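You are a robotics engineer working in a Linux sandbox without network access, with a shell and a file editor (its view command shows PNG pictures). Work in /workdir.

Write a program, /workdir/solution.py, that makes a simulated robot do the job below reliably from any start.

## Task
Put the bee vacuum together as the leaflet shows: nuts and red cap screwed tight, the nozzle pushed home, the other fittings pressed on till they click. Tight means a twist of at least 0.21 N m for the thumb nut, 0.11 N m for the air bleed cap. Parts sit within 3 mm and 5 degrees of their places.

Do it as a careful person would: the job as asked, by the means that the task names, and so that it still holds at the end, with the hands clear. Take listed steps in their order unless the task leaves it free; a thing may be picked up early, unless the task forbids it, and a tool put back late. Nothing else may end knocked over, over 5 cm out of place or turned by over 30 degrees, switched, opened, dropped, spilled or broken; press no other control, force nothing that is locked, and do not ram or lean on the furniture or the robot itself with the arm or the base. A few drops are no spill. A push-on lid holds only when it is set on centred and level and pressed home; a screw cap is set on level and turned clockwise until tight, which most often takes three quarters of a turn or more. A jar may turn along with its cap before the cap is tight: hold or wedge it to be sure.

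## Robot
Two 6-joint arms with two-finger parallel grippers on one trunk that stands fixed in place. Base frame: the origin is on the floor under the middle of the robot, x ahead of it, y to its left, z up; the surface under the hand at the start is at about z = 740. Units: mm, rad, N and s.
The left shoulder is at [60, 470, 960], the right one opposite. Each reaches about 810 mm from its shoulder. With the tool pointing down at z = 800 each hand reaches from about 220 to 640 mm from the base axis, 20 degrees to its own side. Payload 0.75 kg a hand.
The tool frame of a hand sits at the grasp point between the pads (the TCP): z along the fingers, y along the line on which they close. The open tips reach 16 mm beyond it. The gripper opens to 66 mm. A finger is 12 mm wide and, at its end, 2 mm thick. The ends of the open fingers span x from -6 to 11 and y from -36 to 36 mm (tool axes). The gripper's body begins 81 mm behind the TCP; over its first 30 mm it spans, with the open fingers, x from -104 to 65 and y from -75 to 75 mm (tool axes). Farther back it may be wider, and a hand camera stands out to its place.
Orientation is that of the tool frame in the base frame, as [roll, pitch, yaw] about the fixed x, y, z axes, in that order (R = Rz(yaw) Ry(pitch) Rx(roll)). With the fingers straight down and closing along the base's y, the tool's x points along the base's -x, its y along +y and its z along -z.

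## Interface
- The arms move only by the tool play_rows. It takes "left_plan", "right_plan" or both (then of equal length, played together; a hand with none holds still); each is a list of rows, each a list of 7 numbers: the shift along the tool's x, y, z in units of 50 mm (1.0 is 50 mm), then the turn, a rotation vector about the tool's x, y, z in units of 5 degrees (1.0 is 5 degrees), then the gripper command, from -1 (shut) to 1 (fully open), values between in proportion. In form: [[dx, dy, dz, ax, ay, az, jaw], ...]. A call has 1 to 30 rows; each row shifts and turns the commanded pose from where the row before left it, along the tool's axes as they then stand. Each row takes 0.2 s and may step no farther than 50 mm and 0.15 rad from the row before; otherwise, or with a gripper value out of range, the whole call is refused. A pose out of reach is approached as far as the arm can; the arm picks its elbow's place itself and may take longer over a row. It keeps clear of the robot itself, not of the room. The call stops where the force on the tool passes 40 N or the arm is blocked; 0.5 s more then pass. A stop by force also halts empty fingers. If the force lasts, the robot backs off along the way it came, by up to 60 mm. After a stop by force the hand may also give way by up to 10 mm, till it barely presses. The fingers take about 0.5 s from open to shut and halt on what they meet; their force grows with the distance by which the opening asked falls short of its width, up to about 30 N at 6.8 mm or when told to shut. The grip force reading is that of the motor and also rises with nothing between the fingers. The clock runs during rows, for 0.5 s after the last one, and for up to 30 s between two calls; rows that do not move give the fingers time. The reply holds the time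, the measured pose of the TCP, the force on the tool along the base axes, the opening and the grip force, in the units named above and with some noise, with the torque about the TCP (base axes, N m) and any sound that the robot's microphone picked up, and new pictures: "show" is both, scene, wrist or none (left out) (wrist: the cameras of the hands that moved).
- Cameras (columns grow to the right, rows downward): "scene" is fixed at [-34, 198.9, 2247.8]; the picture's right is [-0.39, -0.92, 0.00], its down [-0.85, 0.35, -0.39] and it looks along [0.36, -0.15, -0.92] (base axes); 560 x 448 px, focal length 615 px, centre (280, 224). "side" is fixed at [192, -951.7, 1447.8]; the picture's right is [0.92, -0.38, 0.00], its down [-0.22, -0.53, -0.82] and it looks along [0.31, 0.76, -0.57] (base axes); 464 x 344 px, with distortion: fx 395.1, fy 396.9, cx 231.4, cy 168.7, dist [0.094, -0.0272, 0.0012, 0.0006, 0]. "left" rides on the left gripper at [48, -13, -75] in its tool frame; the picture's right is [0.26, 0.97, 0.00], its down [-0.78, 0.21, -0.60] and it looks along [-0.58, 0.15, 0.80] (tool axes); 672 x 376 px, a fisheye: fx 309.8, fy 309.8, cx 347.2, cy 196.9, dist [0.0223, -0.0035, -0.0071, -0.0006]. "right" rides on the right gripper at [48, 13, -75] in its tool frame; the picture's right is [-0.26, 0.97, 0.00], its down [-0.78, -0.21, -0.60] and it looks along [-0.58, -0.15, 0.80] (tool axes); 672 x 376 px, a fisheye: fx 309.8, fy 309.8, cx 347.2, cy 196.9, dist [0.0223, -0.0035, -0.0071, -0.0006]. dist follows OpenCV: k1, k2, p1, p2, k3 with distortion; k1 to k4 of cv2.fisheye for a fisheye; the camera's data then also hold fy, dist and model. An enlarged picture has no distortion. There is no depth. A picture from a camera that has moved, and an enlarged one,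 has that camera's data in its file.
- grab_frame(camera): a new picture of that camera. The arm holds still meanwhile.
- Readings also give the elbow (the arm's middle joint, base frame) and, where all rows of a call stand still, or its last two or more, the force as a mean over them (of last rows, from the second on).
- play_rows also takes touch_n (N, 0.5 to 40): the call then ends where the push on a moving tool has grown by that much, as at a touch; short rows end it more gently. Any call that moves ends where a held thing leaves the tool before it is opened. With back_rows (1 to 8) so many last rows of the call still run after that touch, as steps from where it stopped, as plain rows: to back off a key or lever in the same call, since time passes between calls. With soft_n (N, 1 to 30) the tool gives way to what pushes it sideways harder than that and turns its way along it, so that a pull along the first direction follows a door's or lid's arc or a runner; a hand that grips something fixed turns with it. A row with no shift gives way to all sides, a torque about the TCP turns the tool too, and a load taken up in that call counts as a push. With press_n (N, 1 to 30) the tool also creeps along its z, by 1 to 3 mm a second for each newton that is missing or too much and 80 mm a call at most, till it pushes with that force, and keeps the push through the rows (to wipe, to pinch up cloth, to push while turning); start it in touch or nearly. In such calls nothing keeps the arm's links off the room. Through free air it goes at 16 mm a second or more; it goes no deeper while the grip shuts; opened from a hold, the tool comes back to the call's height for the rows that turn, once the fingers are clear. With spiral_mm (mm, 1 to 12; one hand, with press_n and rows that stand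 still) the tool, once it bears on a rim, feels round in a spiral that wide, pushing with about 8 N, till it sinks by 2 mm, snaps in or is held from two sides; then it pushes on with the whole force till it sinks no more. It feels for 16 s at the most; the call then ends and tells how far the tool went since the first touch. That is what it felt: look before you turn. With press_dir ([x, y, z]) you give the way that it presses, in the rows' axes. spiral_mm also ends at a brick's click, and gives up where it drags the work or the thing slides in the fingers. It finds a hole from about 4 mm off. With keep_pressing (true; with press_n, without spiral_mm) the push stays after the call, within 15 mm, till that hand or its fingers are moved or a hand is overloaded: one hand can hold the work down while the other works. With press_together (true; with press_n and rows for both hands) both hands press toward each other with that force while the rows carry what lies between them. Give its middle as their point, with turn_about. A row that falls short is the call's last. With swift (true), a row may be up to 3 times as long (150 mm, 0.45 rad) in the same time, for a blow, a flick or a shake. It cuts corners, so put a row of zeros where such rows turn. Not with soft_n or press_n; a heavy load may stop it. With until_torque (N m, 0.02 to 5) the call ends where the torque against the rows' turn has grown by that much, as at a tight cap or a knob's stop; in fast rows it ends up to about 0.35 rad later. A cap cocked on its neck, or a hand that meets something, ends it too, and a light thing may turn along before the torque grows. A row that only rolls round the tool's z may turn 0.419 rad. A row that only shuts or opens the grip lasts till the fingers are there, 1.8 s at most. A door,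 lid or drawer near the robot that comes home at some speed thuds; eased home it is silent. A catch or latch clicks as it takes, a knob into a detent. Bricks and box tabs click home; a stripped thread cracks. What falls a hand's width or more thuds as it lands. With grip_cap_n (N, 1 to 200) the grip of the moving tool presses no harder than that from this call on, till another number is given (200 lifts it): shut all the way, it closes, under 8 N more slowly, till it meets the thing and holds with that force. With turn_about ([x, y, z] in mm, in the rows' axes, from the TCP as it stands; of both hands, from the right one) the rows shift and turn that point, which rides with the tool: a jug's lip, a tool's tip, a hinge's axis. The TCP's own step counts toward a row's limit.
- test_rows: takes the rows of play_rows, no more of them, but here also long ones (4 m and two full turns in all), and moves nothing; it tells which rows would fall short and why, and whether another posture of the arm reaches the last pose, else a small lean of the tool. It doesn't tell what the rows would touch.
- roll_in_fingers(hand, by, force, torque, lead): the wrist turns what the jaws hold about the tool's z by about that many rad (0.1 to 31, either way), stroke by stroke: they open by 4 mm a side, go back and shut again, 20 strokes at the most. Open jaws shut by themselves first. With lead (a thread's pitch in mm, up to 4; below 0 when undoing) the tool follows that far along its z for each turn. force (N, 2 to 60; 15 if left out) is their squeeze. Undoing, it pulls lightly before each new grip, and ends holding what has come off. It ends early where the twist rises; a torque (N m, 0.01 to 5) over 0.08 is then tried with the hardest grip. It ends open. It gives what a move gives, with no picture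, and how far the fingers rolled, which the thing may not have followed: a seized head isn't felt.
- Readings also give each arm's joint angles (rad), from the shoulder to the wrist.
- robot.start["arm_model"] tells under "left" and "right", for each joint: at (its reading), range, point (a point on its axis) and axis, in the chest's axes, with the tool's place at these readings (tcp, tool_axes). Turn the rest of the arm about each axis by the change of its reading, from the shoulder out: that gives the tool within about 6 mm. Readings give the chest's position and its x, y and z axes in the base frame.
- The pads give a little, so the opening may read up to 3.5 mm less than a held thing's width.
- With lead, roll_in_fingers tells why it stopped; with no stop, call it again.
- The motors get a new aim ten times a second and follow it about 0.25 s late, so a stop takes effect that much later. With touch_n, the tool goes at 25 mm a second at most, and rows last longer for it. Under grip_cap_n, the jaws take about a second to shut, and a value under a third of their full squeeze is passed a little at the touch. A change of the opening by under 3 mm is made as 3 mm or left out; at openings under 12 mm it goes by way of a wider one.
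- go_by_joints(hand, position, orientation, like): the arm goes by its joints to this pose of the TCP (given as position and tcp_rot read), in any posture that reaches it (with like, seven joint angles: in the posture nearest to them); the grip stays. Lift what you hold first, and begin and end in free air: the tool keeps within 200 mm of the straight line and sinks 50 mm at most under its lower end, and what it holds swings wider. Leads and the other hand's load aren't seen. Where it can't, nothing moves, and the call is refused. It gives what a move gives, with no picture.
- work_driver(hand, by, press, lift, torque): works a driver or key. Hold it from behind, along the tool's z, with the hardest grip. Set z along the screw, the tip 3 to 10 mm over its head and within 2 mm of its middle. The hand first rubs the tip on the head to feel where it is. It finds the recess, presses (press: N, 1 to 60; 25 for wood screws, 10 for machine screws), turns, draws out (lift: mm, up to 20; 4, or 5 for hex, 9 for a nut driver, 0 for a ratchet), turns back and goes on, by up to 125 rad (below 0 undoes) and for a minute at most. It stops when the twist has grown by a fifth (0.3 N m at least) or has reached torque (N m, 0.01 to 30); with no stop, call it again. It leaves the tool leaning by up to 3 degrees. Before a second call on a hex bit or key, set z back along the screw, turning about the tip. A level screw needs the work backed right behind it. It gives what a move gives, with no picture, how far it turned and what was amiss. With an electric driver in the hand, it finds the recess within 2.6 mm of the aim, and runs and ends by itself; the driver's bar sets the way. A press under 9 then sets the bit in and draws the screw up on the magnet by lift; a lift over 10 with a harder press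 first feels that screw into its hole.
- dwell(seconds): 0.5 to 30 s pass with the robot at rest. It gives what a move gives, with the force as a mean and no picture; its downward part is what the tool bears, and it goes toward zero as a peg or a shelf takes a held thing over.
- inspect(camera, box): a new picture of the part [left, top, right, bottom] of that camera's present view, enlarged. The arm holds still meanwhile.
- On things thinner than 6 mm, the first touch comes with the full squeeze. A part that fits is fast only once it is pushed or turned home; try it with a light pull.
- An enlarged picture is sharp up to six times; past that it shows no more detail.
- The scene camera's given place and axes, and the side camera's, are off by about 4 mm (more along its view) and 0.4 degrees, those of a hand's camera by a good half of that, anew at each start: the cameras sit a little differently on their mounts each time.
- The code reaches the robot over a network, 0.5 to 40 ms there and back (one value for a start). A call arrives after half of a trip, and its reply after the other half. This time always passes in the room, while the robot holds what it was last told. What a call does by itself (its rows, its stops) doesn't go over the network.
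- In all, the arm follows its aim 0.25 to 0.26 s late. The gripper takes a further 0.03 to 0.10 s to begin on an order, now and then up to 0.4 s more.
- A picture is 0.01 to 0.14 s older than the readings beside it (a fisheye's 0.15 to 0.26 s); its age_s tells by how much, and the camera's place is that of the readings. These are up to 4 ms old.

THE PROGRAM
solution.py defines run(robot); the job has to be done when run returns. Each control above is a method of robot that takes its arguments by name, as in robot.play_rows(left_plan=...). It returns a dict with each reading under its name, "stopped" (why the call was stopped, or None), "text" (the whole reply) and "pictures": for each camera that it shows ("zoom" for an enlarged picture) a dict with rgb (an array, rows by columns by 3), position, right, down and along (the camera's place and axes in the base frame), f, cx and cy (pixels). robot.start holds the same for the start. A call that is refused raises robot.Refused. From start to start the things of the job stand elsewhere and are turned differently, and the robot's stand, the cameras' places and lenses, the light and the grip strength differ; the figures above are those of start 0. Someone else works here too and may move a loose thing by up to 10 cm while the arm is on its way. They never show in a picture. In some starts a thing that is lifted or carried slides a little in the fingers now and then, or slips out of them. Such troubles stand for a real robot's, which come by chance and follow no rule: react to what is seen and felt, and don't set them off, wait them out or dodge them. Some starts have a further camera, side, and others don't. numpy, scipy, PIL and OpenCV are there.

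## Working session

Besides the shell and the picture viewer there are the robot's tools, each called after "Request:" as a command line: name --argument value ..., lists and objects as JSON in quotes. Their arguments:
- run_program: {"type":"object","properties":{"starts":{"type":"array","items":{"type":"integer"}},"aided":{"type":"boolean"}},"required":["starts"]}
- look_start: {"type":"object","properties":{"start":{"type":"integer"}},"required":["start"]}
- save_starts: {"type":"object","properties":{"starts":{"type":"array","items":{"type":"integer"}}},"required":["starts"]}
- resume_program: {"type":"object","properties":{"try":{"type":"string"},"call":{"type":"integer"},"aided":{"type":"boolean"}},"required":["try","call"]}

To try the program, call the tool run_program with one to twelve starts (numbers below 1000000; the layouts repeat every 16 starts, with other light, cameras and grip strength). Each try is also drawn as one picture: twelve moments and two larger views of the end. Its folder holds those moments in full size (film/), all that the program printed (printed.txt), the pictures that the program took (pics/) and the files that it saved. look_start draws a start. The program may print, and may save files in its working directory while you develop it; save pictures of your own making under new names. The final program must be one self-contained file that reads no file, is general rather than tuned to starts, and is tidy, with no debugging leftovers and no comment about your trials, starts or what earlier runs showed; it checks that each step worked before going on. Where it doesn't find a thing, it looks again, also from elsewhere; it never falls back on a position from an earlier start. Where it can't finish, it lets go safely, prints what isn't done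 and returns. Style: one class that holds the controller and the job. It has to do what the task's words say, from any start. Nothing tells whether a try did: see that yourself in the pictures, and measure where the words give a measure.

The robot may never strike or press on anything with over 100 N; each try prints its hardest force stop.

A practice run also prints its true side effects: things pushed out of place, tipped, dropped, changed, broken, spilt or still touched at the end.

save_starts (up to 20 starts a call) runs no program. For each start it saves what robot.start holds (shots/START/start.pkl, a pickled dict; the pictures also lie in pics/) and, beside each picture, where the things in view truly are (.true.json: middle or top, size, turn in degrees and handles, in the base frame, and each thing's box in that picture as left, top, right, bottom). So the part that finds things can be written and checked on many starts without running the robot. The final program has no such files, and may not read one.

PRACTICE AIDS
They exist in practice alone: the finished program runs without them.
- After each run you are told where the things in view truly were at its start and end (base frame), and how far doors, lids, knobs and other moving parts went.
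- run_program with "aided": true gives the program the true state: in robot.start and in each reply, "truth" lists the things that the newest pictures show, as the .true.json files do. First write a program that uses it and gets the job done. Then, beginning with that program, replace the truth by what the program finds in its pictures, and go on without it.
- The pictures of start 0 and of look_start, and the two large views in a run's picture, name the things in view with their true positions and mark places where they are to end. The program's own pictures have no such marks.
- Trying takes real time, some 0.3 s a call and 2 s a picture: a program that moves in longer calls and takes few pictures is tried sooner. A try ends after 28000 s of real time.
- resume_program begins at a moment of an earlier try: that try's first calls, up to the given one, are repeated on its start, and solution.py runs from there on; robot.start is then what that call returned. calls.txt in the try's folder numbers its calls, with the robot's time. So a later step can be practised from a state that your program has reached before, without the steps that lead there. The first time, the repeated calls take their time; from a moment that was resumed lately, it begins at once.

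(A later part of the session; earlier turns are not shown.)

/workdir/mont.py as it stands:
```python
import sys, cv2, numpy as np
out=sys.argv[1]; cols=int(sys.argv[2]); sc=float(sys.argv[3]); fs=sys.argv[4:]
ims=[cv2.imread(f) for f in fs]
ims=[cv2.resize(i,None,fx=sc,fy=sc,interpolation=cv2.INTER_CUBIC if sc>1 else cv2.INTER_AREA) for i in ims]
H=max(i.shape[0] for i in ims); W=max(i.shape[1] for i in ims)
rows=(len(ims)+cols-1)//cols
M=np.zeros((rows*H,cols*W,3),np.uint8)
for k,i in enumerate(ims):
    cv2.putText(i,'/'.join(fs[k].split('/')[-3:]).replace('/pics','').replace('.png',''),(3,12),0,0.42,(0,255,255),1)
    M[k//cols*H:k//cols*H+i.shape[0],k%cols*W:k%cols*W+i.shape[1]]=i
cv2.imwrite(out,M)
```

Request:
run_program --starts '[0]'

```text
start 0: the program ran to its end; ended at 43 s after 58 calls; force stops 0; side effects: none; picture: runs/003_start0/film.png
truly, at the start (base frame, mm): vacuum can middle [457.0, -60.0, 808.0], turned -169.0 degrees; mesh catch cage middle [682.0, 128.0, 790.0], turned 149.0 degrees; seal ring middle [367.0, 169.0, 744.0], turned -90.0 degrees; vacuum top plate middle [383.0, -322.0, 753.0], turned -87.0 degrees; fan filter middle [457.0, 313.0, 749.0], turned 53.0 degrees; suction nozzle middle [450.0, -484.0, 765.0], turned -90.0 degrees; catch cage top middle [644.0, 307.0, 751.0], turned 71.0 degrees; thumb nut middle [388.0, 314.0, 748.0], turned 174.0 degrees; thumb nut middle [397.0, 400.0, 748.0], turned 158.0 degrees; thumb nut middle [439.0, 467.0, 748.0], turned 8.0 degrees; air bleed cap middle [302.0, 358.0, 748.0], turned 124.0 degrees; fan motor middle [556.0, -244.0, 777.0], turned -42.0 degrees; exhaust muffler middle [572.0, -363.0, 753.0], turned -143.0 degrees; battery pack middle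 [627.0, 3.0, 765.0], turned 91.0 degrees; inlet elbow middle [656.0, -545.0, 761.0], turned -68.0 degrees
truly, at the end (base frame, mm): vacuum can middle [457.0, -60.0, 808.0], turned -169.0 degrees; mesh catch cage middle [682.0, 128.0, 790.0], turned 149.0 degrees; seal ring middle [367.0, 169.0, 744.0], turned -90.0 degrees; vacuum top plate middle [383.0, -322.0, 753.0], turned -87.0 degrees; fan filter middle [457.0, 313.0, 749.0], turned 53.0 degrees; suction nozzle middle [450.0, -484.0, 765.0], turned -90.0 degrees; catch cage top middle [644.0, 307.0, 751.0], turned 71.0 degrees; thumb nut middle [388.0, 314.0, 748.0], turned 174.0 degrees; thumb nut middle [397.0, 400.0, 748.0], turned 158.0 degrees; thumb nut middle [439.0, 467.0, 748.0], turned 8.0 degrees; air bleed cap middle [302.0, 358.0, 748.0], turned 124.0 degrees; fan motor middle [556.0, -244.0, 777.0], turned -42.0 degrees; exhaust muffler middle [572.0, -363.0, 753.0], turned -143.0 degrees; battery pack middle [627.0, 3.0, 765.0], turned 91.0 degrees; inlet elbow middle [656.0, -545.0, 761.0], turned -68.0 degrees
, -0.005, 1.66, 0.878] None
gbj T 41.7 real 21.9 [300.9, -499.7, 1046.8] [-3.14, -0.018, -3.141] [2.0, 0.0, 1.4] [-0.12, -0.372, 0.0, 1.991, -0.003, 1.539, -0.12] None
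clock: 41.7
left_position: [335.8, 110.2, 1032.3]
left_tcp_rot: [3.128, -0.007, 3.138]
left_ft_force: [0.7, 0.2, 0.1]
left_wrist_torque: [0.0, 0.0, -0.04]
left_width: 66.0
left_grip_force: 0.1
left_joint angles: [0.918, 0.342, 0.0, 1.199, -0.002, 1.618, 0.913]
left_elbow: [154.9, 346.1, 1223.0]
right_position: [300.9, -499.7, 1046.8]
right_tcp_rot: [-3.14, -0.018, -3.141]
right_ft_force: [2.0, 0.0, 1.4]
right_wrist_torque: [-0.04, 0.03, -0.01]
right_width: 66.0
right_grip_force: 0.1
right_joint angles: [-0.12, -0.372, 0.0, 1.991, -0.003, 1.539, -0.12]
right_elbow: [7.0, -464.1, 1260.9]
chest position: [0.1, 0.0, 959.9]
chest axes: [[1.0, 0.0, 0.0], [0.0, 1.0, 0.0], [0.0, 0.0, 1.0]]
zero T 42.7 real 22.4 [300.7, -499.9, 1046.4] [-3.14, -0.018, -3.14] [2.7, -0.2, 1.5] [-0.12, -0.372, 0.0, 1.993, -0.003, 1.538, -0.122] None
{'stopped': None, 'text': 'right hand would fall short: row 1 (row 1: the arm is stretched; short by 209.0 mm and 0.0 rad; no clear posture reaches the last pose from here)', 'right hand would fall short': 'row 1 (row 1: the arm is stretched; short by 209.0 mm and 0.0 rad; no clear posture reaches the last pose from here)', 'pictures': {}}
dict_keys(['stopped', 'text', 'taken', 'pictures']) real 24.0
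{'position': array([ 253.8, -488.1, 1122.2]), 'right': array([ 0.2557,  0.9667, -0.007 ]), 'down': array([ 0.7855, -0.2035,  0.5844]), 'along': array([ 0.5636, -0.1549, -0.8114]), 'f': 970.4, 'cx': 325.9, 'cy': 324.6, 'age_s': 0.187} (672, 672, 3) real 25.0
{'position': array([ 253.8, -488.1, 1122.2]), 'right': array([ 0.2557,  0.9667, -0.007 ]), 'down': array([ 0.7855, -0.2035,  0.5844]), 'along': array([ 0.5636, -0.1549, -0.8114]), 'f': 264.9, 'cx': 329.1, 'cy': 352.9, 'age_s': 0.17} (672, 672, 3) real 26.1
{'position': array([ 253.8, -488.1, 1122.2]), 'right': array([ 0.2557,  0.9667, -0.007 ]), 'down': array([ 0.7855, -0.2035,  0.5844]), 'along': array([ 0.5636, -0.1549, -0.8114]), 'f': 978.0, 'cx': 1215.4, 'cy': 1091.1, 'age_s': 0.176} (672, 672, 3) real 27.2
{'position': array([ 253.8, -488.1, 1122.2]), 'right': array([ 0.2557,  0.9667, -0.007 ]), 'down': array([ 0.7855, -0.2035,  0.5844]), 'along': array([ 0.5636, -0.1549, -0.8114]), 'f': 309.8, 'cx': 347.2, 'cy': 196.9, 'fy': 309.8, 'dist': array([ 0.0223, -0.0035, -0.0071, -0.0006]), 'model': 'fisheye', 'age_s': 0.193}
```

```bash
cd /workdir; cat runs/003*/printed.txt
```

```text
/workdir/runs/003_start0 True 2
start T 0.0 real 0.0 [311.9, -165.5, 1073.0] [-3.129, -0.009, -3.136] [0.2, -0.2, 0.5] [0.88, 0.134, 0.0, 1.358, -0.002, 1.665, 0.874] None
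zero T 1.0 real 0.4 [311.9, -165.8, 1073.0] [-3.128, -0.007, -3.136] [-0.1, 0.9, -0.1] [0.88, 0.134, 0.0, 1.358, -0.002, 1.665, 0.874] None
clock: 1.0
left_position: [335.2, 110.3, 1032.4]
left_tcp_rot: [3.128, -0.009, 3.138]
left_ft_force: [-0.8, 1.1, -0.4]
left_mean force: [-0.38, 0.71, -0.34]
left_wrist_torque: [-0.04, -0.05, 0.0]
left_width: 66.0
left_grip_force: 0.1
left_joint angles: [0.918, 0.34, 0.0, 1.199, 0.0, 1.618, 0.913]
left_elbow: [154.9, 346.1, 1223.0]
right_position: [311.9, -165.8, 1073.0]
right_tcp_rot: [-3.128, -0.007, -3.136]
right_ft_force: [-0.1, 0.9, -0.1]
right_mean force: [0.15, 0.54, -0.09]
right_wrist_torque: [0.02, -0.02, 0.01]
right_width: 66.0
right_grip_force: 0.0
right_joint angles: [0.88, 0.134, 0.0, 1.358, -0.002, 1.665, 0.874]
right_elbow: [123.0, -394.1, 1248.8]
right joints allow a turn about the tool's z of: [2.094, -3.84]
chest position: [0.1, 0.0, 959.9]
chest axes: [[1.0, 0.0, 0.0], [0.0, 1.0, 0.0], [0.0, 0.0, 1.0]]
zero T 1.9 real 0.9 [311.9, -165.8, 1073.0] [-3.128, -0.007, -3.136] [0.7, -0.4, -0.4] [0.881, 0.134, 0.0, 1.358, -0.002, 1.665, 0.874] None
big 0 1 T 2.8 real 1.3 [274.4, -164.2, 1070.5] [-3.121, -0.01, -3.135] [1.5, 2.8, 1.5] [0.962, 0.063, 0.0, 1.459, -0.003, 1.644, 0.953] None
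  zero T 3.8 real 1.7 [274.2, -164.5, 1070.1] [-3.119, -0.011, -3.135] [1.3, 2.5, 0.1] [0.962, 0.063, 0.0, 1.461, -0.003, 1.642, 0.953] None
big 0 -1 T 4.7 real 2.1 [310.2, -167.1, 1073.1] [-3.13, -0.006, -3.138] [-1.7, -2.3, -1.2] [0.881, 0.124, 0.0, 1.372, -0.003, 1.66, 0.878] None
  zero T 5.7 real 2.5 [310.4, -166.8, 1073.4] [-3.13, -0.006, -3.138] [-2.3, -1.8, -1.0] [0.881, 0.124, 0.0, 1.37, -0.003, 1.66, 0.878] None
big 1 1 T 6.6 real 3.2 [311.3, -126.9, 1072.7] [-3.128, -0.005, -3.135] [-1.5, -2.5, -1.0] [0.941, 0.243, 0.0, 1.21, -0.003, 1.703, 0.932] None
  zero T 7.5 real 3.6 [311.5, -126.6, 1073.0] [-3.129, -0.004, -3.135] [-1.8, -2.4, -1.3] [0.941, 0.244, 0.0, 1.206, -0.003, 1.703, 0.932] None
big 1 -1 T 8.5 real 4.1 [312.5, -163.1, 1068.5] [-3.119, -0.014, -3.138] [2.4, 2.0, 1.2] [0.885, 0.148, 0.0, 1.354, -0.003, 1.665, 0.88] None
  zero T 9.4 real 4.5 [312.2, -163.6, 1068.1] [-3.117, -0.014, -3.138] [1.5, 1.8, 1.3] [0.885, 0.148, 0.0, 1.358, -0.003, 1.665, 0.88] None
big 2 1 T 10.4 real 4.9 [311.7, -164.2, 1029.2] [-3.121, -0.012, -3.137] [2.4, 2.0, 0.8] [0.885, 0.145, 0.0, 1.491, -0.003, 1.531, 0.88] None
  zero T 11.3 real 5.3 [311.9, -163.7, 1028.9] [-3.121, -0.012, -3.137] [1.4, 1.5, 1.5] [0.885, 0.143, 0.0, 1.494, -0.003, 1.529, 0.88] None
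big 2 -1 T 12.2 real 6.0 [311.7, -164.3, 1066.7] [-3.119, -0.014, -3.136] [-0.4, -0.6, -1.0] [0.885, 0.143, 0.0, 1.367, -0.003, 1.658, 0.878] None
  zero T 13.2 real 6.4 [311.7, -164.0, 1067.5] [-3.119, -0.014, -3.136] [-0.2, 0.2, -0.1] [0.883, 0.143, 0.0, 1.365, -0.003, 1.66, 0.878] None
small 0 1 T 13.9 real 6.7 [311.7, -164.0, 1067.7] [-3.119, -0.012, -3.136] [1.0, 2.0, 0.7] [0.883, 0.143, 0.0, 1.365, -0.003, 1.66, 0.878] None
small 0 1 T 14.7 real 7.1 [311.7, -164.1, 1067.7] [-3.119, -0.012, -3.136] [2.1, 1.4, 1.6] [0.883, 0.143, 0.0, 1.365, -0.003, 1.66, 0.878] None
small 0 1 T 15.4 real 7.4 [311.6, -164.1, 1067.8] [-3.119, -0.012, -3.136] [1.6, 0.7, 0.6] [0.883, 0.143, 0.0, 1.365, -0.003, 1.66, 0.878] None
small 0 1 T 16.2 real 7.8 [311.1, -164.2, 1068.3] [-3.119, -0.012, -3.136] [1.3, 1.9, 1.2] [0.885, 0.141, 0.0, 1.365, -0.003, 1.66, 0.88] None
small 0 1 T 16.9 real 8.1 [310.0, -163.6, 1068.8] [-3.121, -0.012, -3.136] [1.4, 2.7, 0.6] [0.888, 0.141, 0.0, 1.365, -0.003, 1.66, 0.881] None
small 0 1 T 17.6 real 8.8 [308.2, -163.9, 1068.9] [-3.121, -0.012, -3.136] [3.1, 3.4, 0.5] [0.892, 0.136, 0.0, 1.37, -0.003, 1.66, 0.885] None
small 0 -1 T 18.4 real 9.2 [308.2, -163.9, 1068.9] [-3.121, -0.012, -3.136] [1.0, 0.4, -0.6] [0.892, 0.136, 0.0, 1.37, -0.003, 1.66, 0.885] None
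small 0 -1 T 19.1 real 9.7 [308.1, -164.0, 1069.0] [-3.121, -0.012, -3.136] [0.8, 1.9, 0.4] [0.892, 0.136, 0.0, 1.37, -0.003, 1.66, 0.885] None
small 0 -1 T 19.9 real 10.1 [308.1, -164.0, 1069.0] [-3.121, -0.012, -3.136] [1.0, 1.3, 0.1] [0.892, 0.134, 0.0, 1.37, -0.003, 1.66, 0.885] None
small 0 -1 T 20.6 real 10.6 [308.7, -164.5, 1069.2] [-3.121, -0.012, -3.136] [-0.8, -0.1, -1.1] [0.89, 0.134, 0.0, 1.37, -0.003, 1.66, 0.883] None
small 0 -1 T 21.3 real 10.9 [309.2, -164.9, 1069.3] [-3.121, -0.012, -3.136] [-0.7, -0.5, -0.8] [0.888, 0.134, 0.0, 1.37, -0.003, 1.66, 0.881] None
small 0 -1 T 22.1 real 11.4 [310.5, -165.3, 1070.1] [-3.122, -0.01, -3.136] [-0.5, -2.0, -1.7] [0.885, 0.134, 0.0, 1.368, -0.003, 1.66, 0.878] None
small 1 1 T 22.8 real 12.0 [310.8, -165.0, 1072.2] [-3.126, -0.007, -3.136] [-1.3, -0.9, -2.0] [0.885, 0.134, 0.0, 1.36, -0.003, 1.663, 0.878] None
small 1 1 T 23.6 real 12.3 [311.3, -164.6, 1073.3] [-3.127, -0.005, -3.136] [-1.3, -1.4, -1.1] [0.885, 0.134, 0.0, 1.356, -0.003, 1.665, 0.878] None
small 1 1 T 24.3 real 12.8 [311.6, -164.3, 1073.2] [-3.127, -0.005, -3.136] [-1.7, -1.9, -1.1] [0.885, 0.136, 0.0, 1.354, -0.003, 1.665, 0.878] None
small 1 1 T 25.1 real 13.2 [311.6, -164.2, 1073.3] [-3.127, -0.005, -3.136] [-0.7, -2.7, -1.7] [0.885, 0.136, 0.0, 1.354, -0.003, 1.665, 0.878] None
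small 1 1 T 25.8 real 13.6 [311.5, -162.2, 1073.0] [-3.127, -0.005, -3.136] [-2.3, -0.9, -1.8] [0.887, 0.141, 0.0, 1.349, -0.003, 1.665, 0.881] None
small 1 1 T 26.5 real 14.0 [311.6, -161.5, 1074.0] [-3.129, -0.004, -3.136] [-1.1, -1.9, -1.5] [0.888, 0.143, 0.0, 1.344, -0.003, 1.669, 0.883] None
small 1 -1 T 27.3 real 14.3 [311.7, -161.4, 1074.1] [-3.129, -0.004, -3.136] [-0.7, -0.7, 0.0] [0.888, 0.143, 0.0, 1.344, -0.003, 1.669, 0.883] None
small 1 -1 T 28.0 real 14.8 [311.7, -161.4, 1074.1] [-3.129, -0.004, -3.136] [-0.4, 0.6, 0.1] [0.888, 0.143, 0.0, 1.344, -0.003, 1.669, 0.883] None
small 1 -1 T 28.8 real 15.2 [311.7, -161.4, 1074.1] [-3.129, -0.004, -3.136] [1.2, -0.4, 1.2] [0.888, 0.143, 0.0, 1.344, -0.003, 1.669, 0.883] None
small 1 -1 T 29.5 real 15.6 [311.7, -161.5, 1074.0] [-3.129, -0.005, -3.136] [1.0, 1.0, 0.5] [0.888, 0.143, 0.0, 1.344, -0.003, 1.669, 0.883] None
small 1 -1 T 30.2 real 15.9 [311.3, -162.4, 1072.6] [-3.126, -0.007, -3.136] [1.0, 1.1, 1.3] [0.888, 0.143, 0.0, 1.347, -0.003, 1.669, 0.881] None
small 1 -1 T 31.0 real 16.2 [311.2, -162.7, 1071.6] [-3.124, -0.009, -3.136] [1.4, 2.6, 1.2] [0.887, 0.143, 0.0, 1.351, -0.003, 1.667, 0.881] None
small 2 1 T 31.7 real 16.6 [311.2, -163.2, 1070.5] [-3.122, -0.01, -3.136] [1.6, 2.0, 0.9] [0.887, 0.143, 0.0, 1.356, -0.003, 1.665, 0.88] None
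small 2 1 T 32.5 real 16.9 [311.7, -163.3, 1069.6] [-3.122, -0.009, -3.136] [2.4, 2.5, 0.8] [0.887, 0.143, 0.0, 1.358, -0.003, 1.662, 0.88] None
small 2 1 T 33.2 real 17.5 [311.8, -163.7, 1068.7] [-3.122, -0.01, -3.136] [1.7, 2.1, 0.8] [0.885, 0.143, 0.0, 1.361, -0.003, 1.66, 0.88] None
small 2 1 T 33.9 real 17.8 [311.9, -163.9, 1066.4] [-3.12, -0.01, -3.136] [2.6, 1.9, 1.1] [0.885, 0.143, 0.0, 1.37, -0.003, 1.651, 0.878] None
small 2 1 T 34.7 real 18.2 [312.0, -163.9, 1066.3] [-3.122, -0.01, -3.136] [0.2, 1.2, 0.3] [0.885, 0.141, 0.0, 1.37, -0.005, 1.651, 0.878] None
small 2 1 T 35.4 real 18.5 [312.3, -163.5, 1066.2] [-3.124, -0.008, -3.136] [1.9, 1.0, 1.0] [0.885, 0.141, 0.0, 1.372, -0.005, 1.648, 0.878] None
small 2 -1 T 36.2 real 19.0 [312.3, -163.5, 1066.1] [-3.124, -0.008, -3.136] [2.2, 2.2, 1.4] [0.885, 0.141, 0.0, 1.372, -0.005, 1.648, 0.878] None
small 2 -1 T 36.9 real 19.4 [312.5, -163.6, 1065.9] [-3.124, -0.008, -3.136] [0.6, 0.6, 0.0] [0.885, 0.141, 0.0, 1.372, -0.005, 1.648, 0.878] None
small 2 -1 T 37.6 real 19.8 [312.1, -164.1, 1066.0] [-3.12, -0.011, -3.136] [1.0, 1.9, 0.1] [0.883, 0.141, 0.0, 1.372, -0.005, 1.651, 0.878] None
small 2 -1 T 38.4 real 20.4 [311.3, -164.8, 1066.2] [-3.119, -0.012, -3.137] [-0.4, -0.8, -1.6] [0.883, 0.141, 0.0, 1.372, -0.005, 1.655, 0.878] None
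small 2 -1 T 39.1 real 20.7 [311.4, -165.2, 1067.5] [-3.117, -0.014, -3.136] [0.0, 0.3, -1.7] [0.883, 0.141, 0.0, 1.368, -0.005, 1.66, 0.878] None
small 2 -1 T 39.9 real 21.1 [311.5, -165.2, 1067.7] [-3.119, -0.012, -3.136] [-0.5, -0.1, -0.9] [0.883, 0.141, 0.0, 1.368, -0.005, 1.66, 0.878] None
gbj T 41.7 real 21.9 [300.9, -499.7, 1046.8] [-3.14, -0.018, -3.141] [2.0, 0.0, 1.4] [-0.12, -0.372, 0.0, 1.991, -0.003, 1.539, -0.12] None
clock: 41.7
left_position: [335.8, 110.2, 1032.3]
left_tcp_rot: [3.128, -0.007, 3.138]
left_ft_force: [0.7, 0.2, 0.1]
left_wrist_torque: [0.0, 0.0, -0.04]
left_width: 66.0
left_grip_force: 0.1
left_joint angles: [0.918, 0.342, 0.0, 1.199, -0.002, 1.618, 0.913]
left_elbow: [154.9, 346.1, 1223.0]
right_position: [300.9, -499.7, 1046.8]
right_tcp_rot: [-3.14, -0.018, -3.141]
right_ft_force: [2.0, 0.0, 1.4]
right_wrist_torque: [-0.04, 0.03, -0.01]
right_width: 66.0
right_grip_force: 0.1
right_joint angles: [-0.12, -0.372, 0.0, 1.991, -0.003, 1.539, -0.12]
right_elbow: [7.0, -464.1, 1260.9]
chest position: [0.1, 0.0, 959.9]
chest axes: [[1.0, 0.0, 0.0], [0.0, 1.0, 0.0], [0.0, 0.0, 1.0]]
zero T 42.7 real 22.4 [300.7, -499.9, 1046.4] [-3.14, -0.018, -3.14] [2.7, -0.2, 1.5] [-0.12, -0.372, 0.0, 1.993, -0.003, 1.538, -0.122] None
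{'stopped': None, 'text': 'right hand would fall short: row 1 (row 1: the arm is stretched; short by 209.0 mm and 0.0 rad; no clear posture reaches the last pose from here)', 'right hand would fall short': 'row 1 (row 1: the arm is stretched; short by 209.0 mm and 0.0 rad; no clear posture reaches the last pose from here)', 'pictures': {}}
dict_keys(['stopped', 'text', 'taken', 'pictures']) real 24.0
{'position': array([ 253.8, -488.1, 1122.2]), 'right': array([ 0.2557,  0.9667, -0.007 ]), 'down': array([ 0.7855, -0.2035,  0.5844]), 'along': array([ 0.5636, -0.1549, -0.8114]), 'f': 970.4, 'cx': 325.9, 'cy': 324.6, 'age_s': 0.187} (672, 672, 3) real 25.0
{'position': array([ 253.8, -488.1, 1122.2]), 'right': array([ 0.2557,  0.9667, -0.007 ]), 'down': array([ 0.7855, -0.2035,  0.5844]), 'along': array([ 0.5636, -0.1549, -0.8114]), 'f': 264.9, 'cx': 329.1, 'cy': 352.9, 'age_s': 0.17} (672, 672, 3) real 26.1
{'position': array([ 253.8, -488.1, 1122.2]), 'right': array([ 0.2557,  0.9667, -0.007 ]), 'down': array([ 0.7855, -0.2035,  0.5844]), 'along': array([ 0.5636, -0.1549, -0.8114]), 'f': 978.0, 'cx': 1215.4, 'cy': 1091.1, 'age_s': 0.176} (672, 672, 3) real 27.2
{'position': array([ 253.8, -488.1, 1122.2]), 'right': array([ 0.2557,  0.9667, -0.007 ]), 'down': array([ 0.7855, -0.2035,  0.5844]), 'along': array([ 0.5636, -0.1549, -0.8114]), 'f': 309.8, 'cx': 347.2, 'cy': 196.9, 'fy': 309.8, 'dist': array([ 0.0223, -0.0035, -0.0071, -0.0006]), 'model': 'fisheye', 'age_s': 0.193}
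```

```bash
cd /workdir; ls runs/003*/pics | tr '\n' ' '; P=runs/003_start0/pics; python3 mont.py v/a.png 2 0.9 $(ls $P/*.png | tail -4)
```

```text
000_left.json 000_left.png 000_right.json 000_right.png 000_scene.json 000_scene.png 000_side.json 000_side.png 062_right.json 062_right.png 063_zoom.json 063_zoom.png 064_zoom.json 064_zoom.png 065_zoom.json 065_zoom.png 066_right.json 066_right.png 
```

View /workdir/v/a.png

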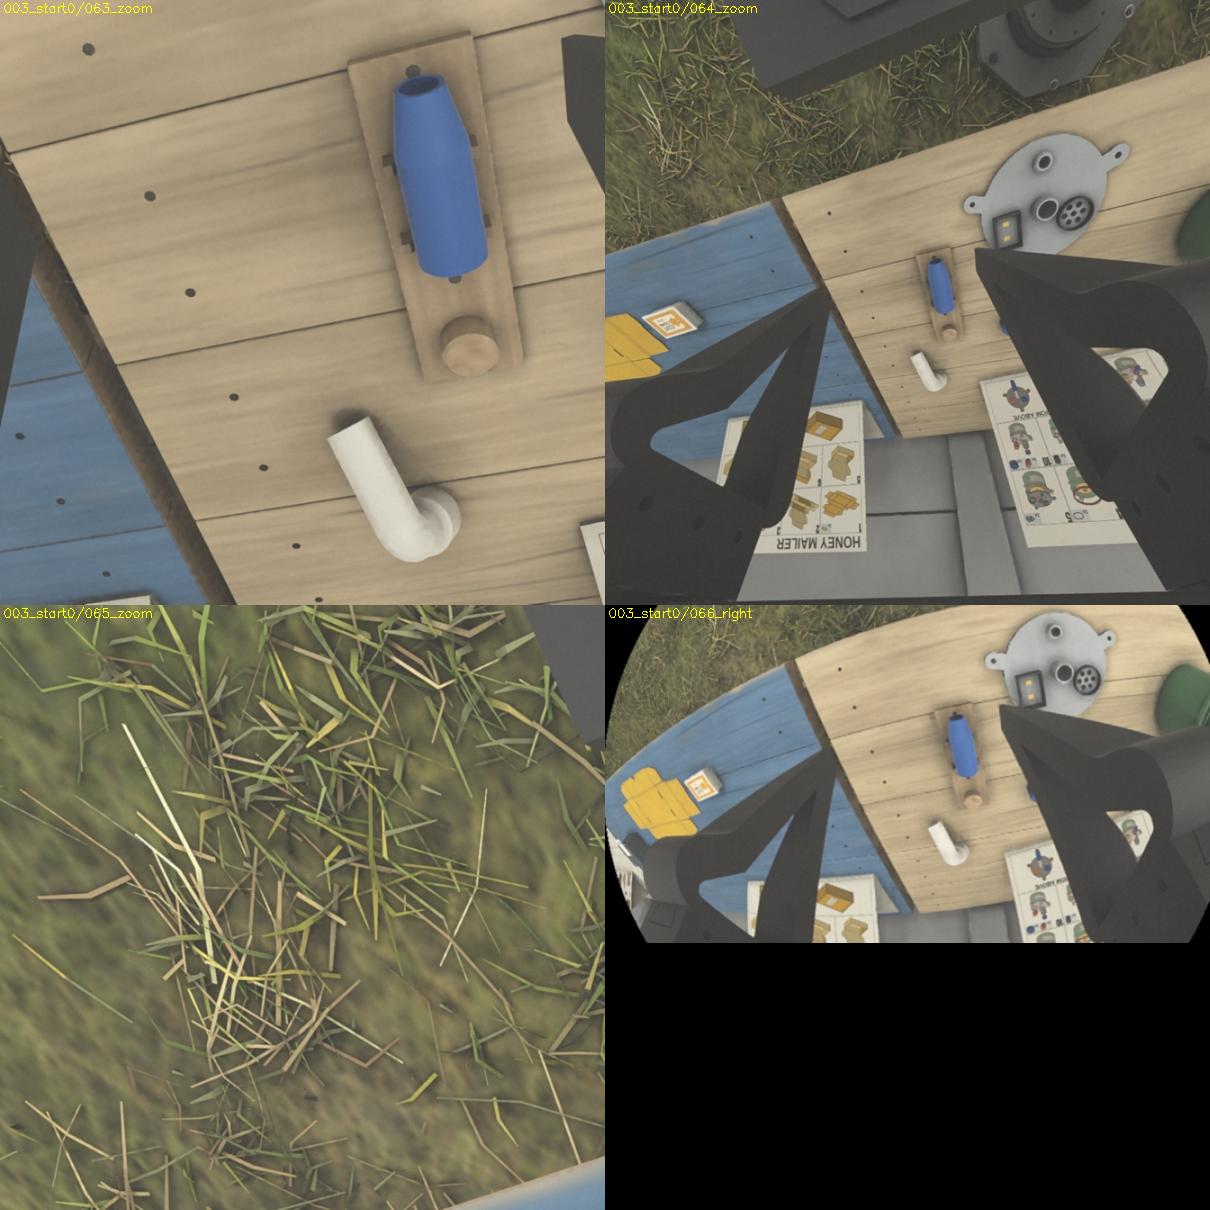

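```bash
cd /workdir; cat > devlib.py <<'E'
import numpy as np, pickle, time, json
from scipy.spatial.transform import Rotation as Ro
def T_(R=np.eye(3),p=(0,0,0)):
    T=np.eye(4);T[:3,:3]=R;T[:3,3]=p;return T
def inv(T):
    return T_(T[:3,:3].T,-T[:3,:3].T@T[:3,3])
def rv(v): return Ro.from_rotvec(v).as_matrix()
def lg(R): return Ro.from_matrix(R).as_rotvec()
DOWN=np.diag([-1.,1,-1])
def down(yaw=0,tilt=0):
    # yaw: direction the camera looks out to; tilt: fingers lean outward along it
    return rv([0,0,yaw])@rv([0,-tilt,0])@DOWN
def read(r,h): return T_(Ro.from_euler('xyz',r[h+'_tcp_rot']).as_matrix(),r[h+'_position'])
class Kin:
    def __init__(s,m,chest=(0,0,960)):
        k=[0,1,3,4,5,6]
        s.at=np.array(m['at'])[k]; s.rng=np.array(m['range'])[k]
        s.pt=np.array(m['point'])[k]+chest; a=np.array(m['axis'])[k]; s.ax=a/np.linalg.norm(a,axis=1)[:,None]
        s.T0=T_(Ro.from_matrix(np.array(m['tool_axes']).T).as_matrix(),np.array(m['tcp'])+chest)
    def fk(s,q,jac=False):
        T=np.eye(4);A=[];P=[]
        for i in range(6):
            A.append(T[:3,:3]@s.ax[i]);P.append(T[:3,:3]@s.pt[i]+T[:3,3])
            R=rv(s.ax[i]*(q[i]-s.at[i]));T=T@T_(R,s.pt[i]-R@s.pt[i])
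        T=T@s.T0
        if not jac: return T
        A=np.array(A);P=np.array(P)
        return T,np.vstack([np.cross(A,T[:3,3]-P).T,A.T])
    def ik(s,T,q,n=30):
        q=np.array(q,float)
        for _ in range(n):
            F,J=s.fk(q,True); e=np.r_[T[:3,3]-F[:3,3],200*lg(T[:3,:3]@F[:3,:3].T)]; J[3:]*=200
            if np.abs(e).max()<1e-3: break
            d=np.linalg.solve(J.T@J+4*np.eye(6),J.T@e); q+=d*min(1,0.3/np.abs(d).max())
        return q,np.linalg.norm(e)
def q6(r,h): return np.array(r[h+'_joint angles'])[[0,1,3,4,5,6]]
def gbj(robot,h,T):
    return robot.go_by_joints(hand=h,position=[float(x) for x in T[:3,3]],orientation=[float(x) for x in Ro.from_matrix(T[:3,:3]).as_euler('xyz')])
def proj(c,P):
    d=np.atleast_2d(P)-c['position']; x,y,z=d@c['right'],d@c['down'],d@c['along']
    if c.get('model')=='fisheye':
        r=np.hypot(x,y);t=np.arctan2(r,z);k=c['dist'];td=t*(1+k[0]*t**2+k[1]*t**4+k[2]*t**6+k[3]*t**8)
        return np.c_[c['cx']+c['f']*td*x/r,c['cy']+c['f']*td*y/r]
    return np.c_[c['cx']+c['f']*x/z,c['cy']+c['f']*y/z]
E
cat > solution.py <<'E'
import sys; sys.path.insert(0,'/workdir')
from devlib import *
def run(robot):
    s=robot.start; t0=time.time(); print('wall',time.time())
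    tr={}
    for t in s['truth']: tr.setdefault(t['name'],t)
    gbj(robot,'left',T_(down(1.2),[150,720,1100])); r=gbj(robot,'right',T_(down(-1.2),[150,-720,1100]))
    log=[]
    def keep(tag,rr,r):
        p=list(rr['pictures'].values())[0]; log.append(dict(tag=tag,pic=p,r={k:v for k,v in r.items() if k not in('pictures','text')},truth=rr.get('truth')))
    keep('scene',robot.grab_frame(camera='scene'),r)
    for cam in('scene','side'):
        c=s['pictures'][cam]
        for n,t in tr.items():
            u=proj(c,t['centre'])[0]; W=c['rgb'].shape[1];H=c['rgb'].shape[0]
            k=max(1/12,max(t['size'])*0.62*c['f']/np.linalg.norm(c['position']-t['centre'])/H)
            b=[max(0,u[0]-W*k),max(0,u[1]-H*k),min(W,u[0]+W*k),min(H,u[1]+H*k)]
            try: keep(cam+' '+n,robot.inspect(camera=cam,box=[int(x) for x in b]),r)
            except robot.Refused as e: print(e)
    pickle.dump((log,tr,s['arm_model']),open('log.pkl','wb')); print('wall',time.time())
E
```

```text
(no output)
```

Request:
run_program --starts '[0,13,10]' --aided true

```text
start 0: the program ran to its end; ended at 7 s after 29 calls; force stops 0; side effects: none; picture: runs/004_start0/film.png
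truly, at the start (base frame, mm): vacuum can middle [457.0, -60.0, 808.0], turned -169.0 degrees; mesh catch cage middle [682.0, 128.0, 790.0], turned 149.0 degrees; seal ring middle [367.0, 169.0, 744.0], turned -90.0 degrees; vacuum top plate middle [383.0, -322.0, 753.0], turned -87.0 degrees; fan filter middle [457.0, 313.0, 749.0], turned 53.0 degrees; suction nozzle middle [450.0, -484.0, 765.0], turned -90.0 degrees; catch cage top middle [644.0, 307.0, 751.0], turned 71.0 degrees; thumb nut middle [388.0, 314.0, 748.0], turned 174.0 degrees; thumb nut middle [397.0, 400.0, 748.0], turned 158.0 degrees; thumb nut middle [439.0, 467.0, 748.0], turned 8.0 degrees; air bleed cap middle [302.0, 358.0, 748.0], turned 124.0 degrees; fan motor middle [556.0, -244.0, 777.0], turned -42.0 degrees; exhaust muffler middle [572.0, -363.0, 753.0], turned -143.0 degrees; battery pack middle [627.0, 3.0, 765.0], turned 91.0 degrees; inlet elbow middle [656.0, -545.0, 761.0], turned -68.0 degrees
truly, at the end (base frame, mm): vacuum can middle [457.0, -60.0, 808.0], turned -169.0 degrees; mesh catch cage middle [682.0, 128.0, 790.0], turned 149.0 degrees; seal ring middle [367.0, 169.0, 744.0], turned -90.0 degrees; vacuum top plate middle [383.0, -322.0, 753.0], turned -87.0 degrees; fan filter middle [457.0, 313.0, 749.0], turned 53.0 degrees; suction nozzle middle [450.0, -484.0, 765.0], turned -90.0 degrees; catch cage top middle [644.0, 307.0, 751.0], turned 71.0 degrees; thumb nut middle [388.0, 314.0, 748.0], turned 174.0 degrees; thumb nut middle [397.0, 400.0, 748.0], turned 158.0 degrees; thumb nut middle [439.0, 467.0, 748.0], turned 8.0 degrees; air bleed cap middle [302.0, 358.0, 748.0], turned 124.0 degrees; fan motor middle [556.0, -244.0, 777.0], turned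 -42.0 degrees; exhaust muffler middle [572.0, -363.0, 753.0], turned -143.0 degrees; battery pack middle [627.0, 3.0, 765.0], turned 91.0 degrees; inlet elbow middle [656.0, -545.0, 761.0], turned -68.0 degrees
wall 1798096816.7035818
wall 1798096829.6948152

start 13: the program ran to its end; ended at 7 s after 29 calls; force stops 0; side effects: none; picture: runs/004_start13/film.png
truly, at the start (base frame, mm): vacuum can middle [409.0, -70.0, 808.0], turned -69.0 degrees; mesh catch cage middle [629.0, 52.0, 790.0], turned -113.0 degrees; seal ring middle [324.0, 178.0, 744.0], turned -81.0 degrees; vacuum top plate middle [347.0, -331.0, 753.0], turned -5.0 degrees; fan filter middle [526.0, 351.0, 749.0], turned -157.0 degrees; suction nozzle middle [400.0, -484.0, 765.0], turned -90.0 degrees; catch cage top middle [613.0, 198.0, 751.0], turned -73.0 degrees; thumb nut middle [243.0, -64.0, 748.0], turned 130.0 degrees; thumb nut middle [454.0, 201.0, 748.0], turned -158.0 degrees; thumb nut middle [448.0, 405.0, 748.0], turned 73.0 degrees; air bleed cap middle [354.0, 332.0, 748.0], turned 166.0 degrees; fan motor middle [590.0, -111.0, 777.0], turned 145.0 degrees; exhaust muffler middle [558.0, -356.0, 753.0], turned 136.0 degrees; battery pack middle [324.0, -618.0, 765.0], turned 14.0 degrees; inlet elbow middle [551.0, -233.0, 757.0], turned 121.0 degrees
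truly, at the end (base frame, mm): vacuum can middle [409.0, -70.0, 808.0], turned -69.0 degrees; mesh catch cage middle [629.0, 52.0, 790.0], turned -113.0 degrees; seal ring middle [324.0, 178.0, 744.0], turned -81.0 degrees; vacuum top plate middle [347.0, -331.0, 753.0], turned -5.0 degrees; fan filter middle [526.0, 351.0, 749.0], turned -157.0 degrees; suction nozzle middle [400.0, -484.0, 765.0], turned -90.0 degrees; catch cage top middle [613.0, 198.0, 751.0], turned -73.0 degrees; thumb nut middle [243.0, -64.0, 748.0], turned 130.0 degrees; thumb nut middle [454.0, 201.0, 748.0], turned -158.0 degrees; thumb nut middle [448.0, 405.0, 748.0], turned 73.0 degrees; air bleed cap middle [354.0, 332.0, 748.0], turned 166.0 degrees; fan motor middle [590.0, -111.0, 777.0], turned 145.0 degrees; exhaust muffler middle [558.0, -356.0, 753.0], turned 136.0 degrees; battery pack middle [324.0, -618.0, 765.0], turned 14.0 degrees; inlet elbow middle [551.0, -233.0, 757.0], turned 121.0 degrees
wall 1798096815.7145057
wall 1798096828.2673597

start 10: the program ran to its end; ended at 7 s after 29 calls; force stops 0; side effects: none; picture: runs/004_start10/film.png
truly, at the start (base frame, mm): vacuum can middle [433.0, -60.0, 808.0], turned -90.0 degrees; mesh catch cage middle [637.0, 90.0, 790.0], turned -167.0 degrees; seal ring middle [399.0, 171.0, 744.0], turned -95.0 degrees; vacuum top plate middle [379.0, -298.0, 753.0], turned -96.0 degrees; fan filter middle [634.0, 236.0, 749.0], turned -31.0 degrees; suction nozzle middle [400.0, -484.0, 765.0], turned -90.0 degrees; catch cage top middle [540.0, 340.0, 751.0], turned -176.0 degrees; thumb nut middle [371.0, 313.0, 748.0], turned -179.0 degrees; thumb nut middle [272.0, -18.0, 748.0], turned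 -101.0 degrees; thumb nut middle [316.0, 412.0, 748.0], turned 120.0 degrees; air bleed cap middle [253.0, 250.0, 748.0], turned 50.0 degrees; fan motor middle [591.0, -277.0, 777.0], turned -1.0 degrees; exhaust muffler middle [568.0, -589.0, 753.0], turned 161.0 degrees; battery pack middle [580.0, -75.0, 765.0], turned 47.0 degrees; inlet elbow middle [528.0, -479.0, 769.0], turned -95.0 degrees
truly, at the end (base frame, mm): vacuum can middle [433.0, -60.0, 808.0], turned -90.0 degrees; mesh catch cage middle [637.0, 90.0, 790.0], turned -167.0 degrees; seal ring middle [399.0, 171.0, 744.0], turned -95.0 degrees; vacuum top plate middle [379.0, -298.0, 753.0], turned -96.0 degrees; fan filter middle [634.0, 236.0, 749.0], turned -31.0 degrees; suction nozzle middle [400.0, -484.0, 765.0], turned -90.0 degrees; catch cage top middle [540.0, 340.0, 751.0], turned -176.0 degrees; thumb nut middle [371.0, 313.0, 748.0], turned -179.0 degrees; thumb nut middle [272.0, -18.0, 748.0], turned -101.0 degrees; thumb nut middle [316.0, 412.0, 748.0], turned 120.0 degrees; air bleed cap middle [253.0, 250.0, 748.0], turned 50.0 degrees; fan motor middle [591.0, -277.0, 777.0], turned -1.0 degrees; exhaust muffler middle [568.0, -589.0, 753.0], turned 161.0 degrees; battery pack middle [580.0, -75.0, 765.0], turned 47.0 degrees; inlet elbow middle [528.0, -479.0, 769.0], turned -95.0 degrees
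wall 1798096816.8357852
wall 1798096829.1757276
```

```bash
cd /workdir; cat runs/00[4-9]*/printed.txt; ls runs
```

```text
wall 1798096816.7035818
wall 1798096829.6948152
wall 1798096816.8357852
wall 1798096829.1757276
wall 1798096815.7145057
wall 1798096828.2673597
002_start0
003_start0
004_start0
004_start10
004_start13
```

```bash
cd /workdir; cat > showlog.py <<'E'
import sys,pickle,cv2,numpy as np
def tile(ims,cols,sc=1,out='v/a.png'):
    ims=[(t,cv2.resize(np.ascontiguousarray(i[...,::-1]),None,fx=sc,fy=sc,interpolation=cv2.INTER_CUBIC if sc>1 else cv2.INTER_AREA)) for t,i in ims]
    H=max(i.shape[0] for t,i in ims);W=max(i.shape[1] for t,i in ims);rows=(len(ims)+cols-1)//cols
    M=np.zeros((rows*H,cols*W,3),np.uint8)
    for k,(t,i) in enumerate(ims):
        cv2.putText(i,t,(3,12),0,0.42,(0,255,255),1);M[k//cols*H:k//cols*H+i.shape[0],k%cols*W:k%cols*W+i.shape[1]]=i
    cv2.imwrite(out,M)
E
python3 - <<'E'
from showlog import *
log=pickle.load(open('runs/004_start0/log.pkl','rb'))[0]
tile([(l['tag'],l['pic']['rgb']) for l in log if l['tag'].startswith('side') and 'ring' not in l['tag']],4,1)
ims=[]
for s in (0,13,10):
    log=pickle.load(open(f'runs/004_start{s}/log.pkl','rb'))[0]
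    ims+=[(l['tag'],l['pic']['rgb']) for l in log if 'elbow' in l['tag']]
tile(ims[0::2]+ims[1::2],3,0.8,'v/b.png')
E
```

```text
(no output)
```

View /workdir/v/a.png

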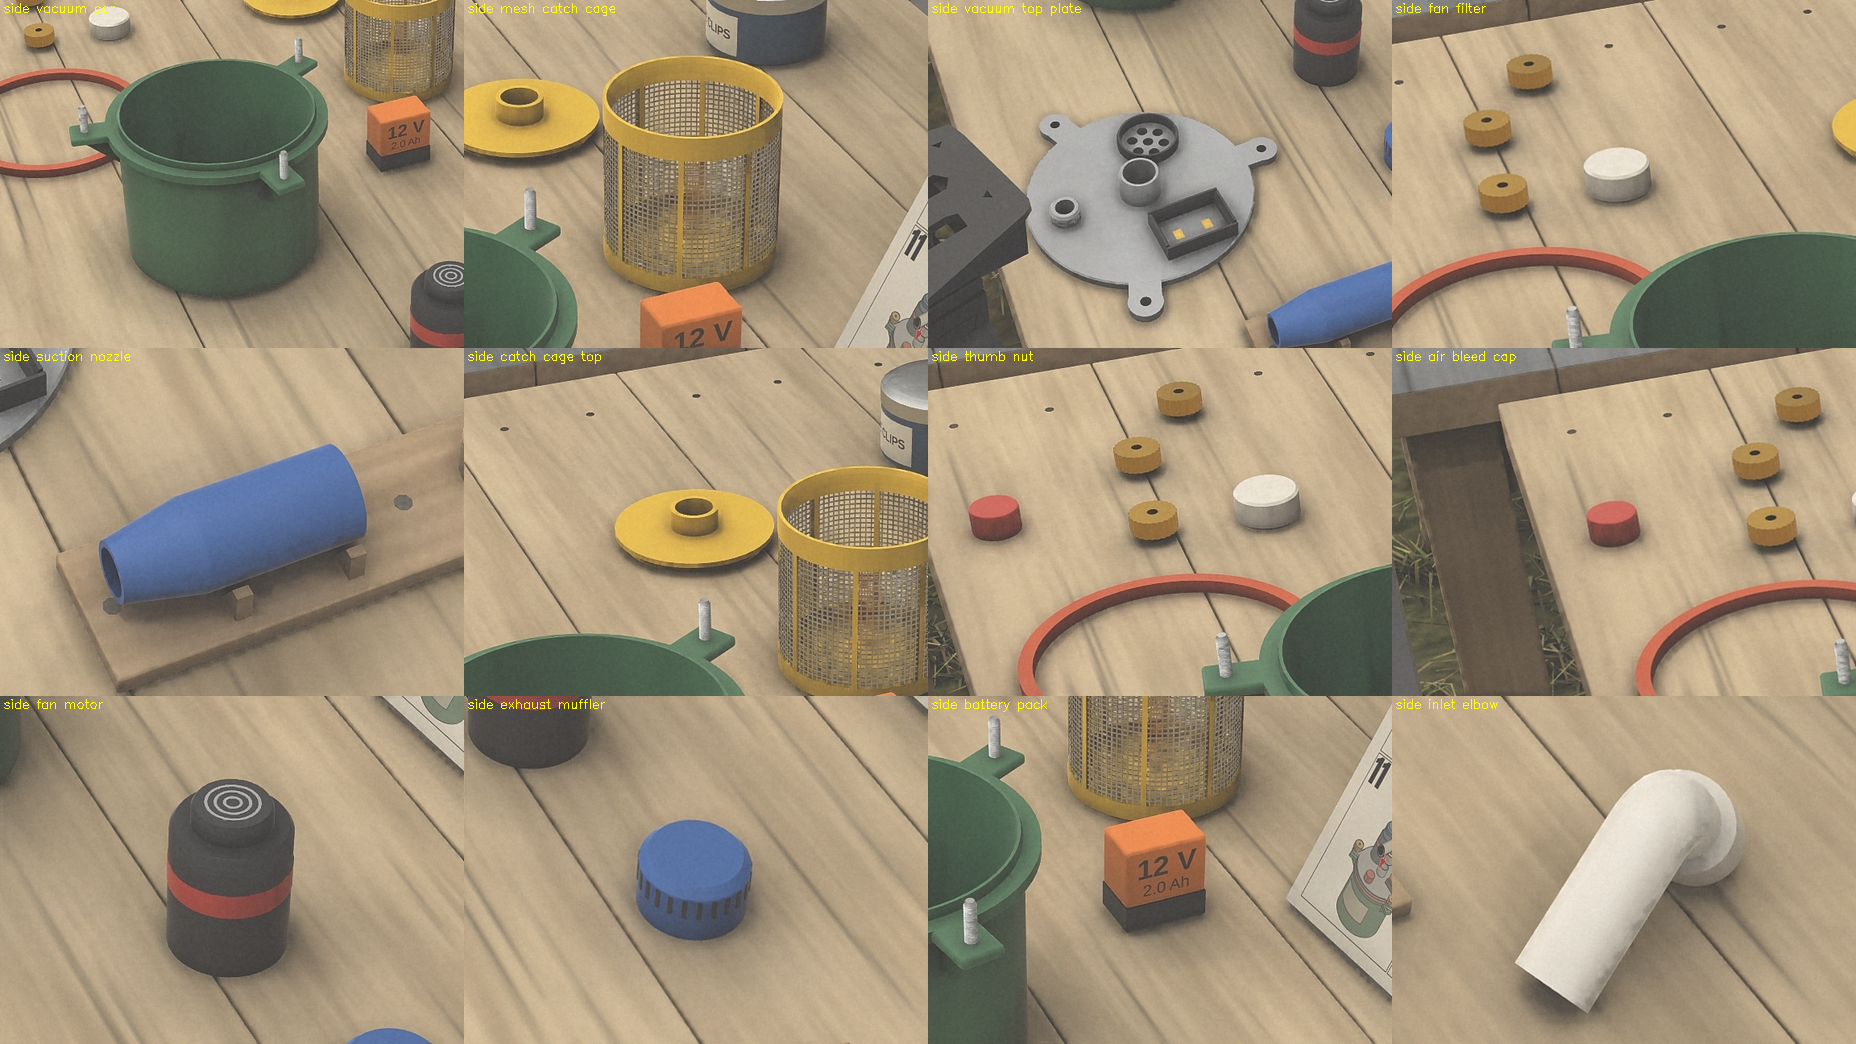

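View /workdir/v/b.png

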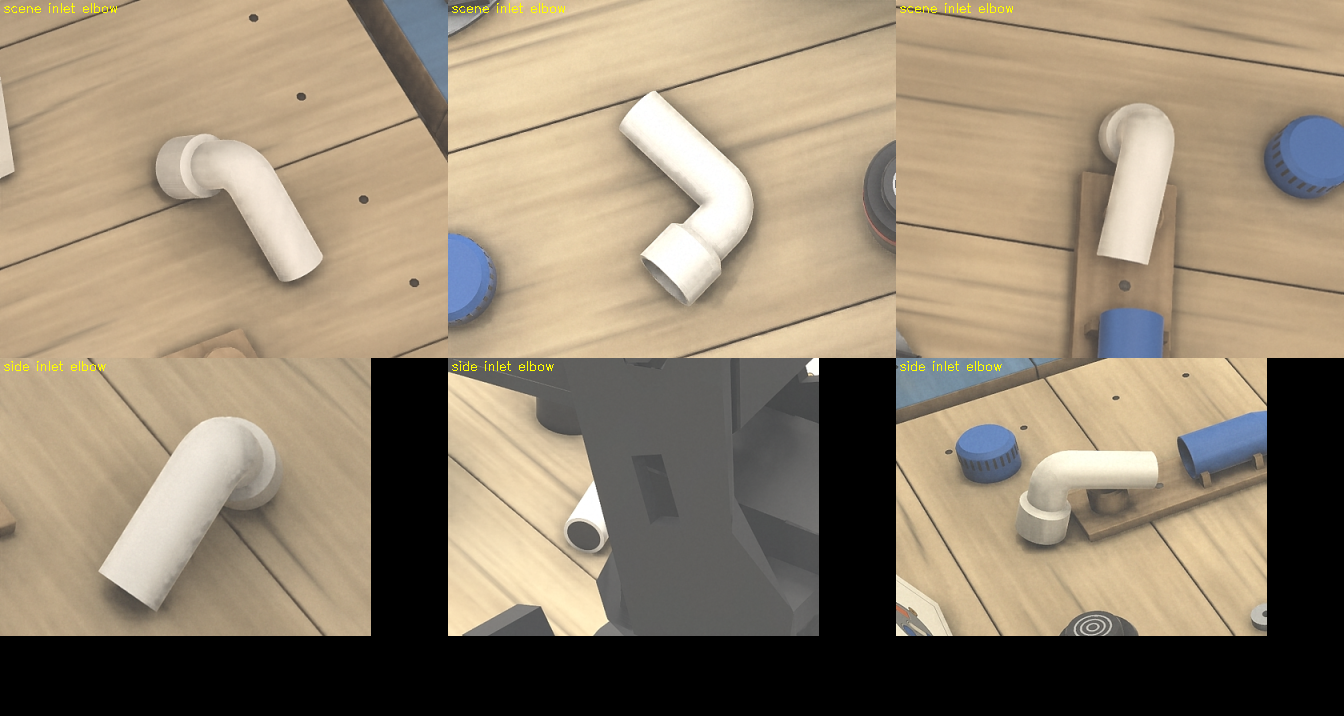

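```bash
cd /workdir; cat >> devlib.py <<'E'
def campose(r,h):
    s=1 if h=='left' else -1
    al=np.array([-0.58,0.15*s,0.80]);ri=np.array([0.26*s,0.97,0]);al/=np.linalg.norm(al);ri-=al*(ri@al);ri/=np.linalg.norm(ri)
    T=read(r,h)@T_(np.c_[ri,np.cross(al,ri),al],[48,-13*s,-75])
    return dict(position=T[:3,3],right=T[:3,0],down=T[:3,1],along=T[:3,2])
def zoom_on(robot,r,h,P,rad,margin=0.1):
    c=dict(robot.start['pictures'][h]);c.update(campose(r,h))
    u=proj(c,P)[0];k=c['f']*(rad/np.linalg.norm(c['position']-P)+margin)
    b=[max(0,u[0]-k),max(0,u[1]-k),min(672,u[0]+k),min(376,u[1]+k)]
    return robot.inspect(camera=h,box=[int(x) for x in b])
E
cat > solution.py <<'E'
import sys; sys.path.insert(0,'/workdir')
from devlib import *
def run(robot):
    s=robot.start; rng=np.random.default_rng(1)
    tr={}
    for t in s['truth']: tr.setdefault(t['name'],t)
    gbj(robot,'left',T_(down(0.5),[300,600,1050])); r=gbj(robot,'right',T_(down(0),[300,-470,1050]))
    log=[]
    def keep(tag,rr,r):
        p=list(rr['pictures'].values())[0]; log.append(dict(tag=tag,pic=p,r={k:v for k,v in r.items() if k not in('pictures','text','truth')},truth=rr.get('truth')))
    h='right'; sh=np.array([60,-470.]); K=Kin(s['arm_model'][h])
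    for name,n,rad in(('vacuum top plate',34,105),('vacuum can',10,110)):
        P=np.array(tr[name]['centre']); 
        if 'can' in name: P[2]=840
        k=0
        while k<n:
            az=np.arctan2(*(P[:2]-sh)[::-1])
            yaw=az+rng.uniform(-1.6,1.6); tilt=rng.choice([0,0,rng.uniform(-0.4,0.4)])
            R=down(yaw,tilt); d=rng.uniform(130,230)
            p=P-R@np.array([-rng.uniform(-20,0.5*d),rng.uniform(-25,25),d])
            T=T_(R,p)
            q,e=K.ik(T,[az,0,1.5,0,1.5,az-yaw])
            if e>1 or p[2]<935 or np.hypot(*(p[:2]-sh))<220 or p[0]>540: continue
            try: r=gbj(robot,h,T)
            except robot.Refused as e: print(e); continue
            r=robot.dwell(seconds=0.5)
            k+=1
            keep(name,zoom_on(robot,r,h,P,rad),r); log[-1]['cmd']=T
    pickle.dump((log,tr,s['arm_model']),open('log.pkl','wb'))
E
```

```text
(no output)
```

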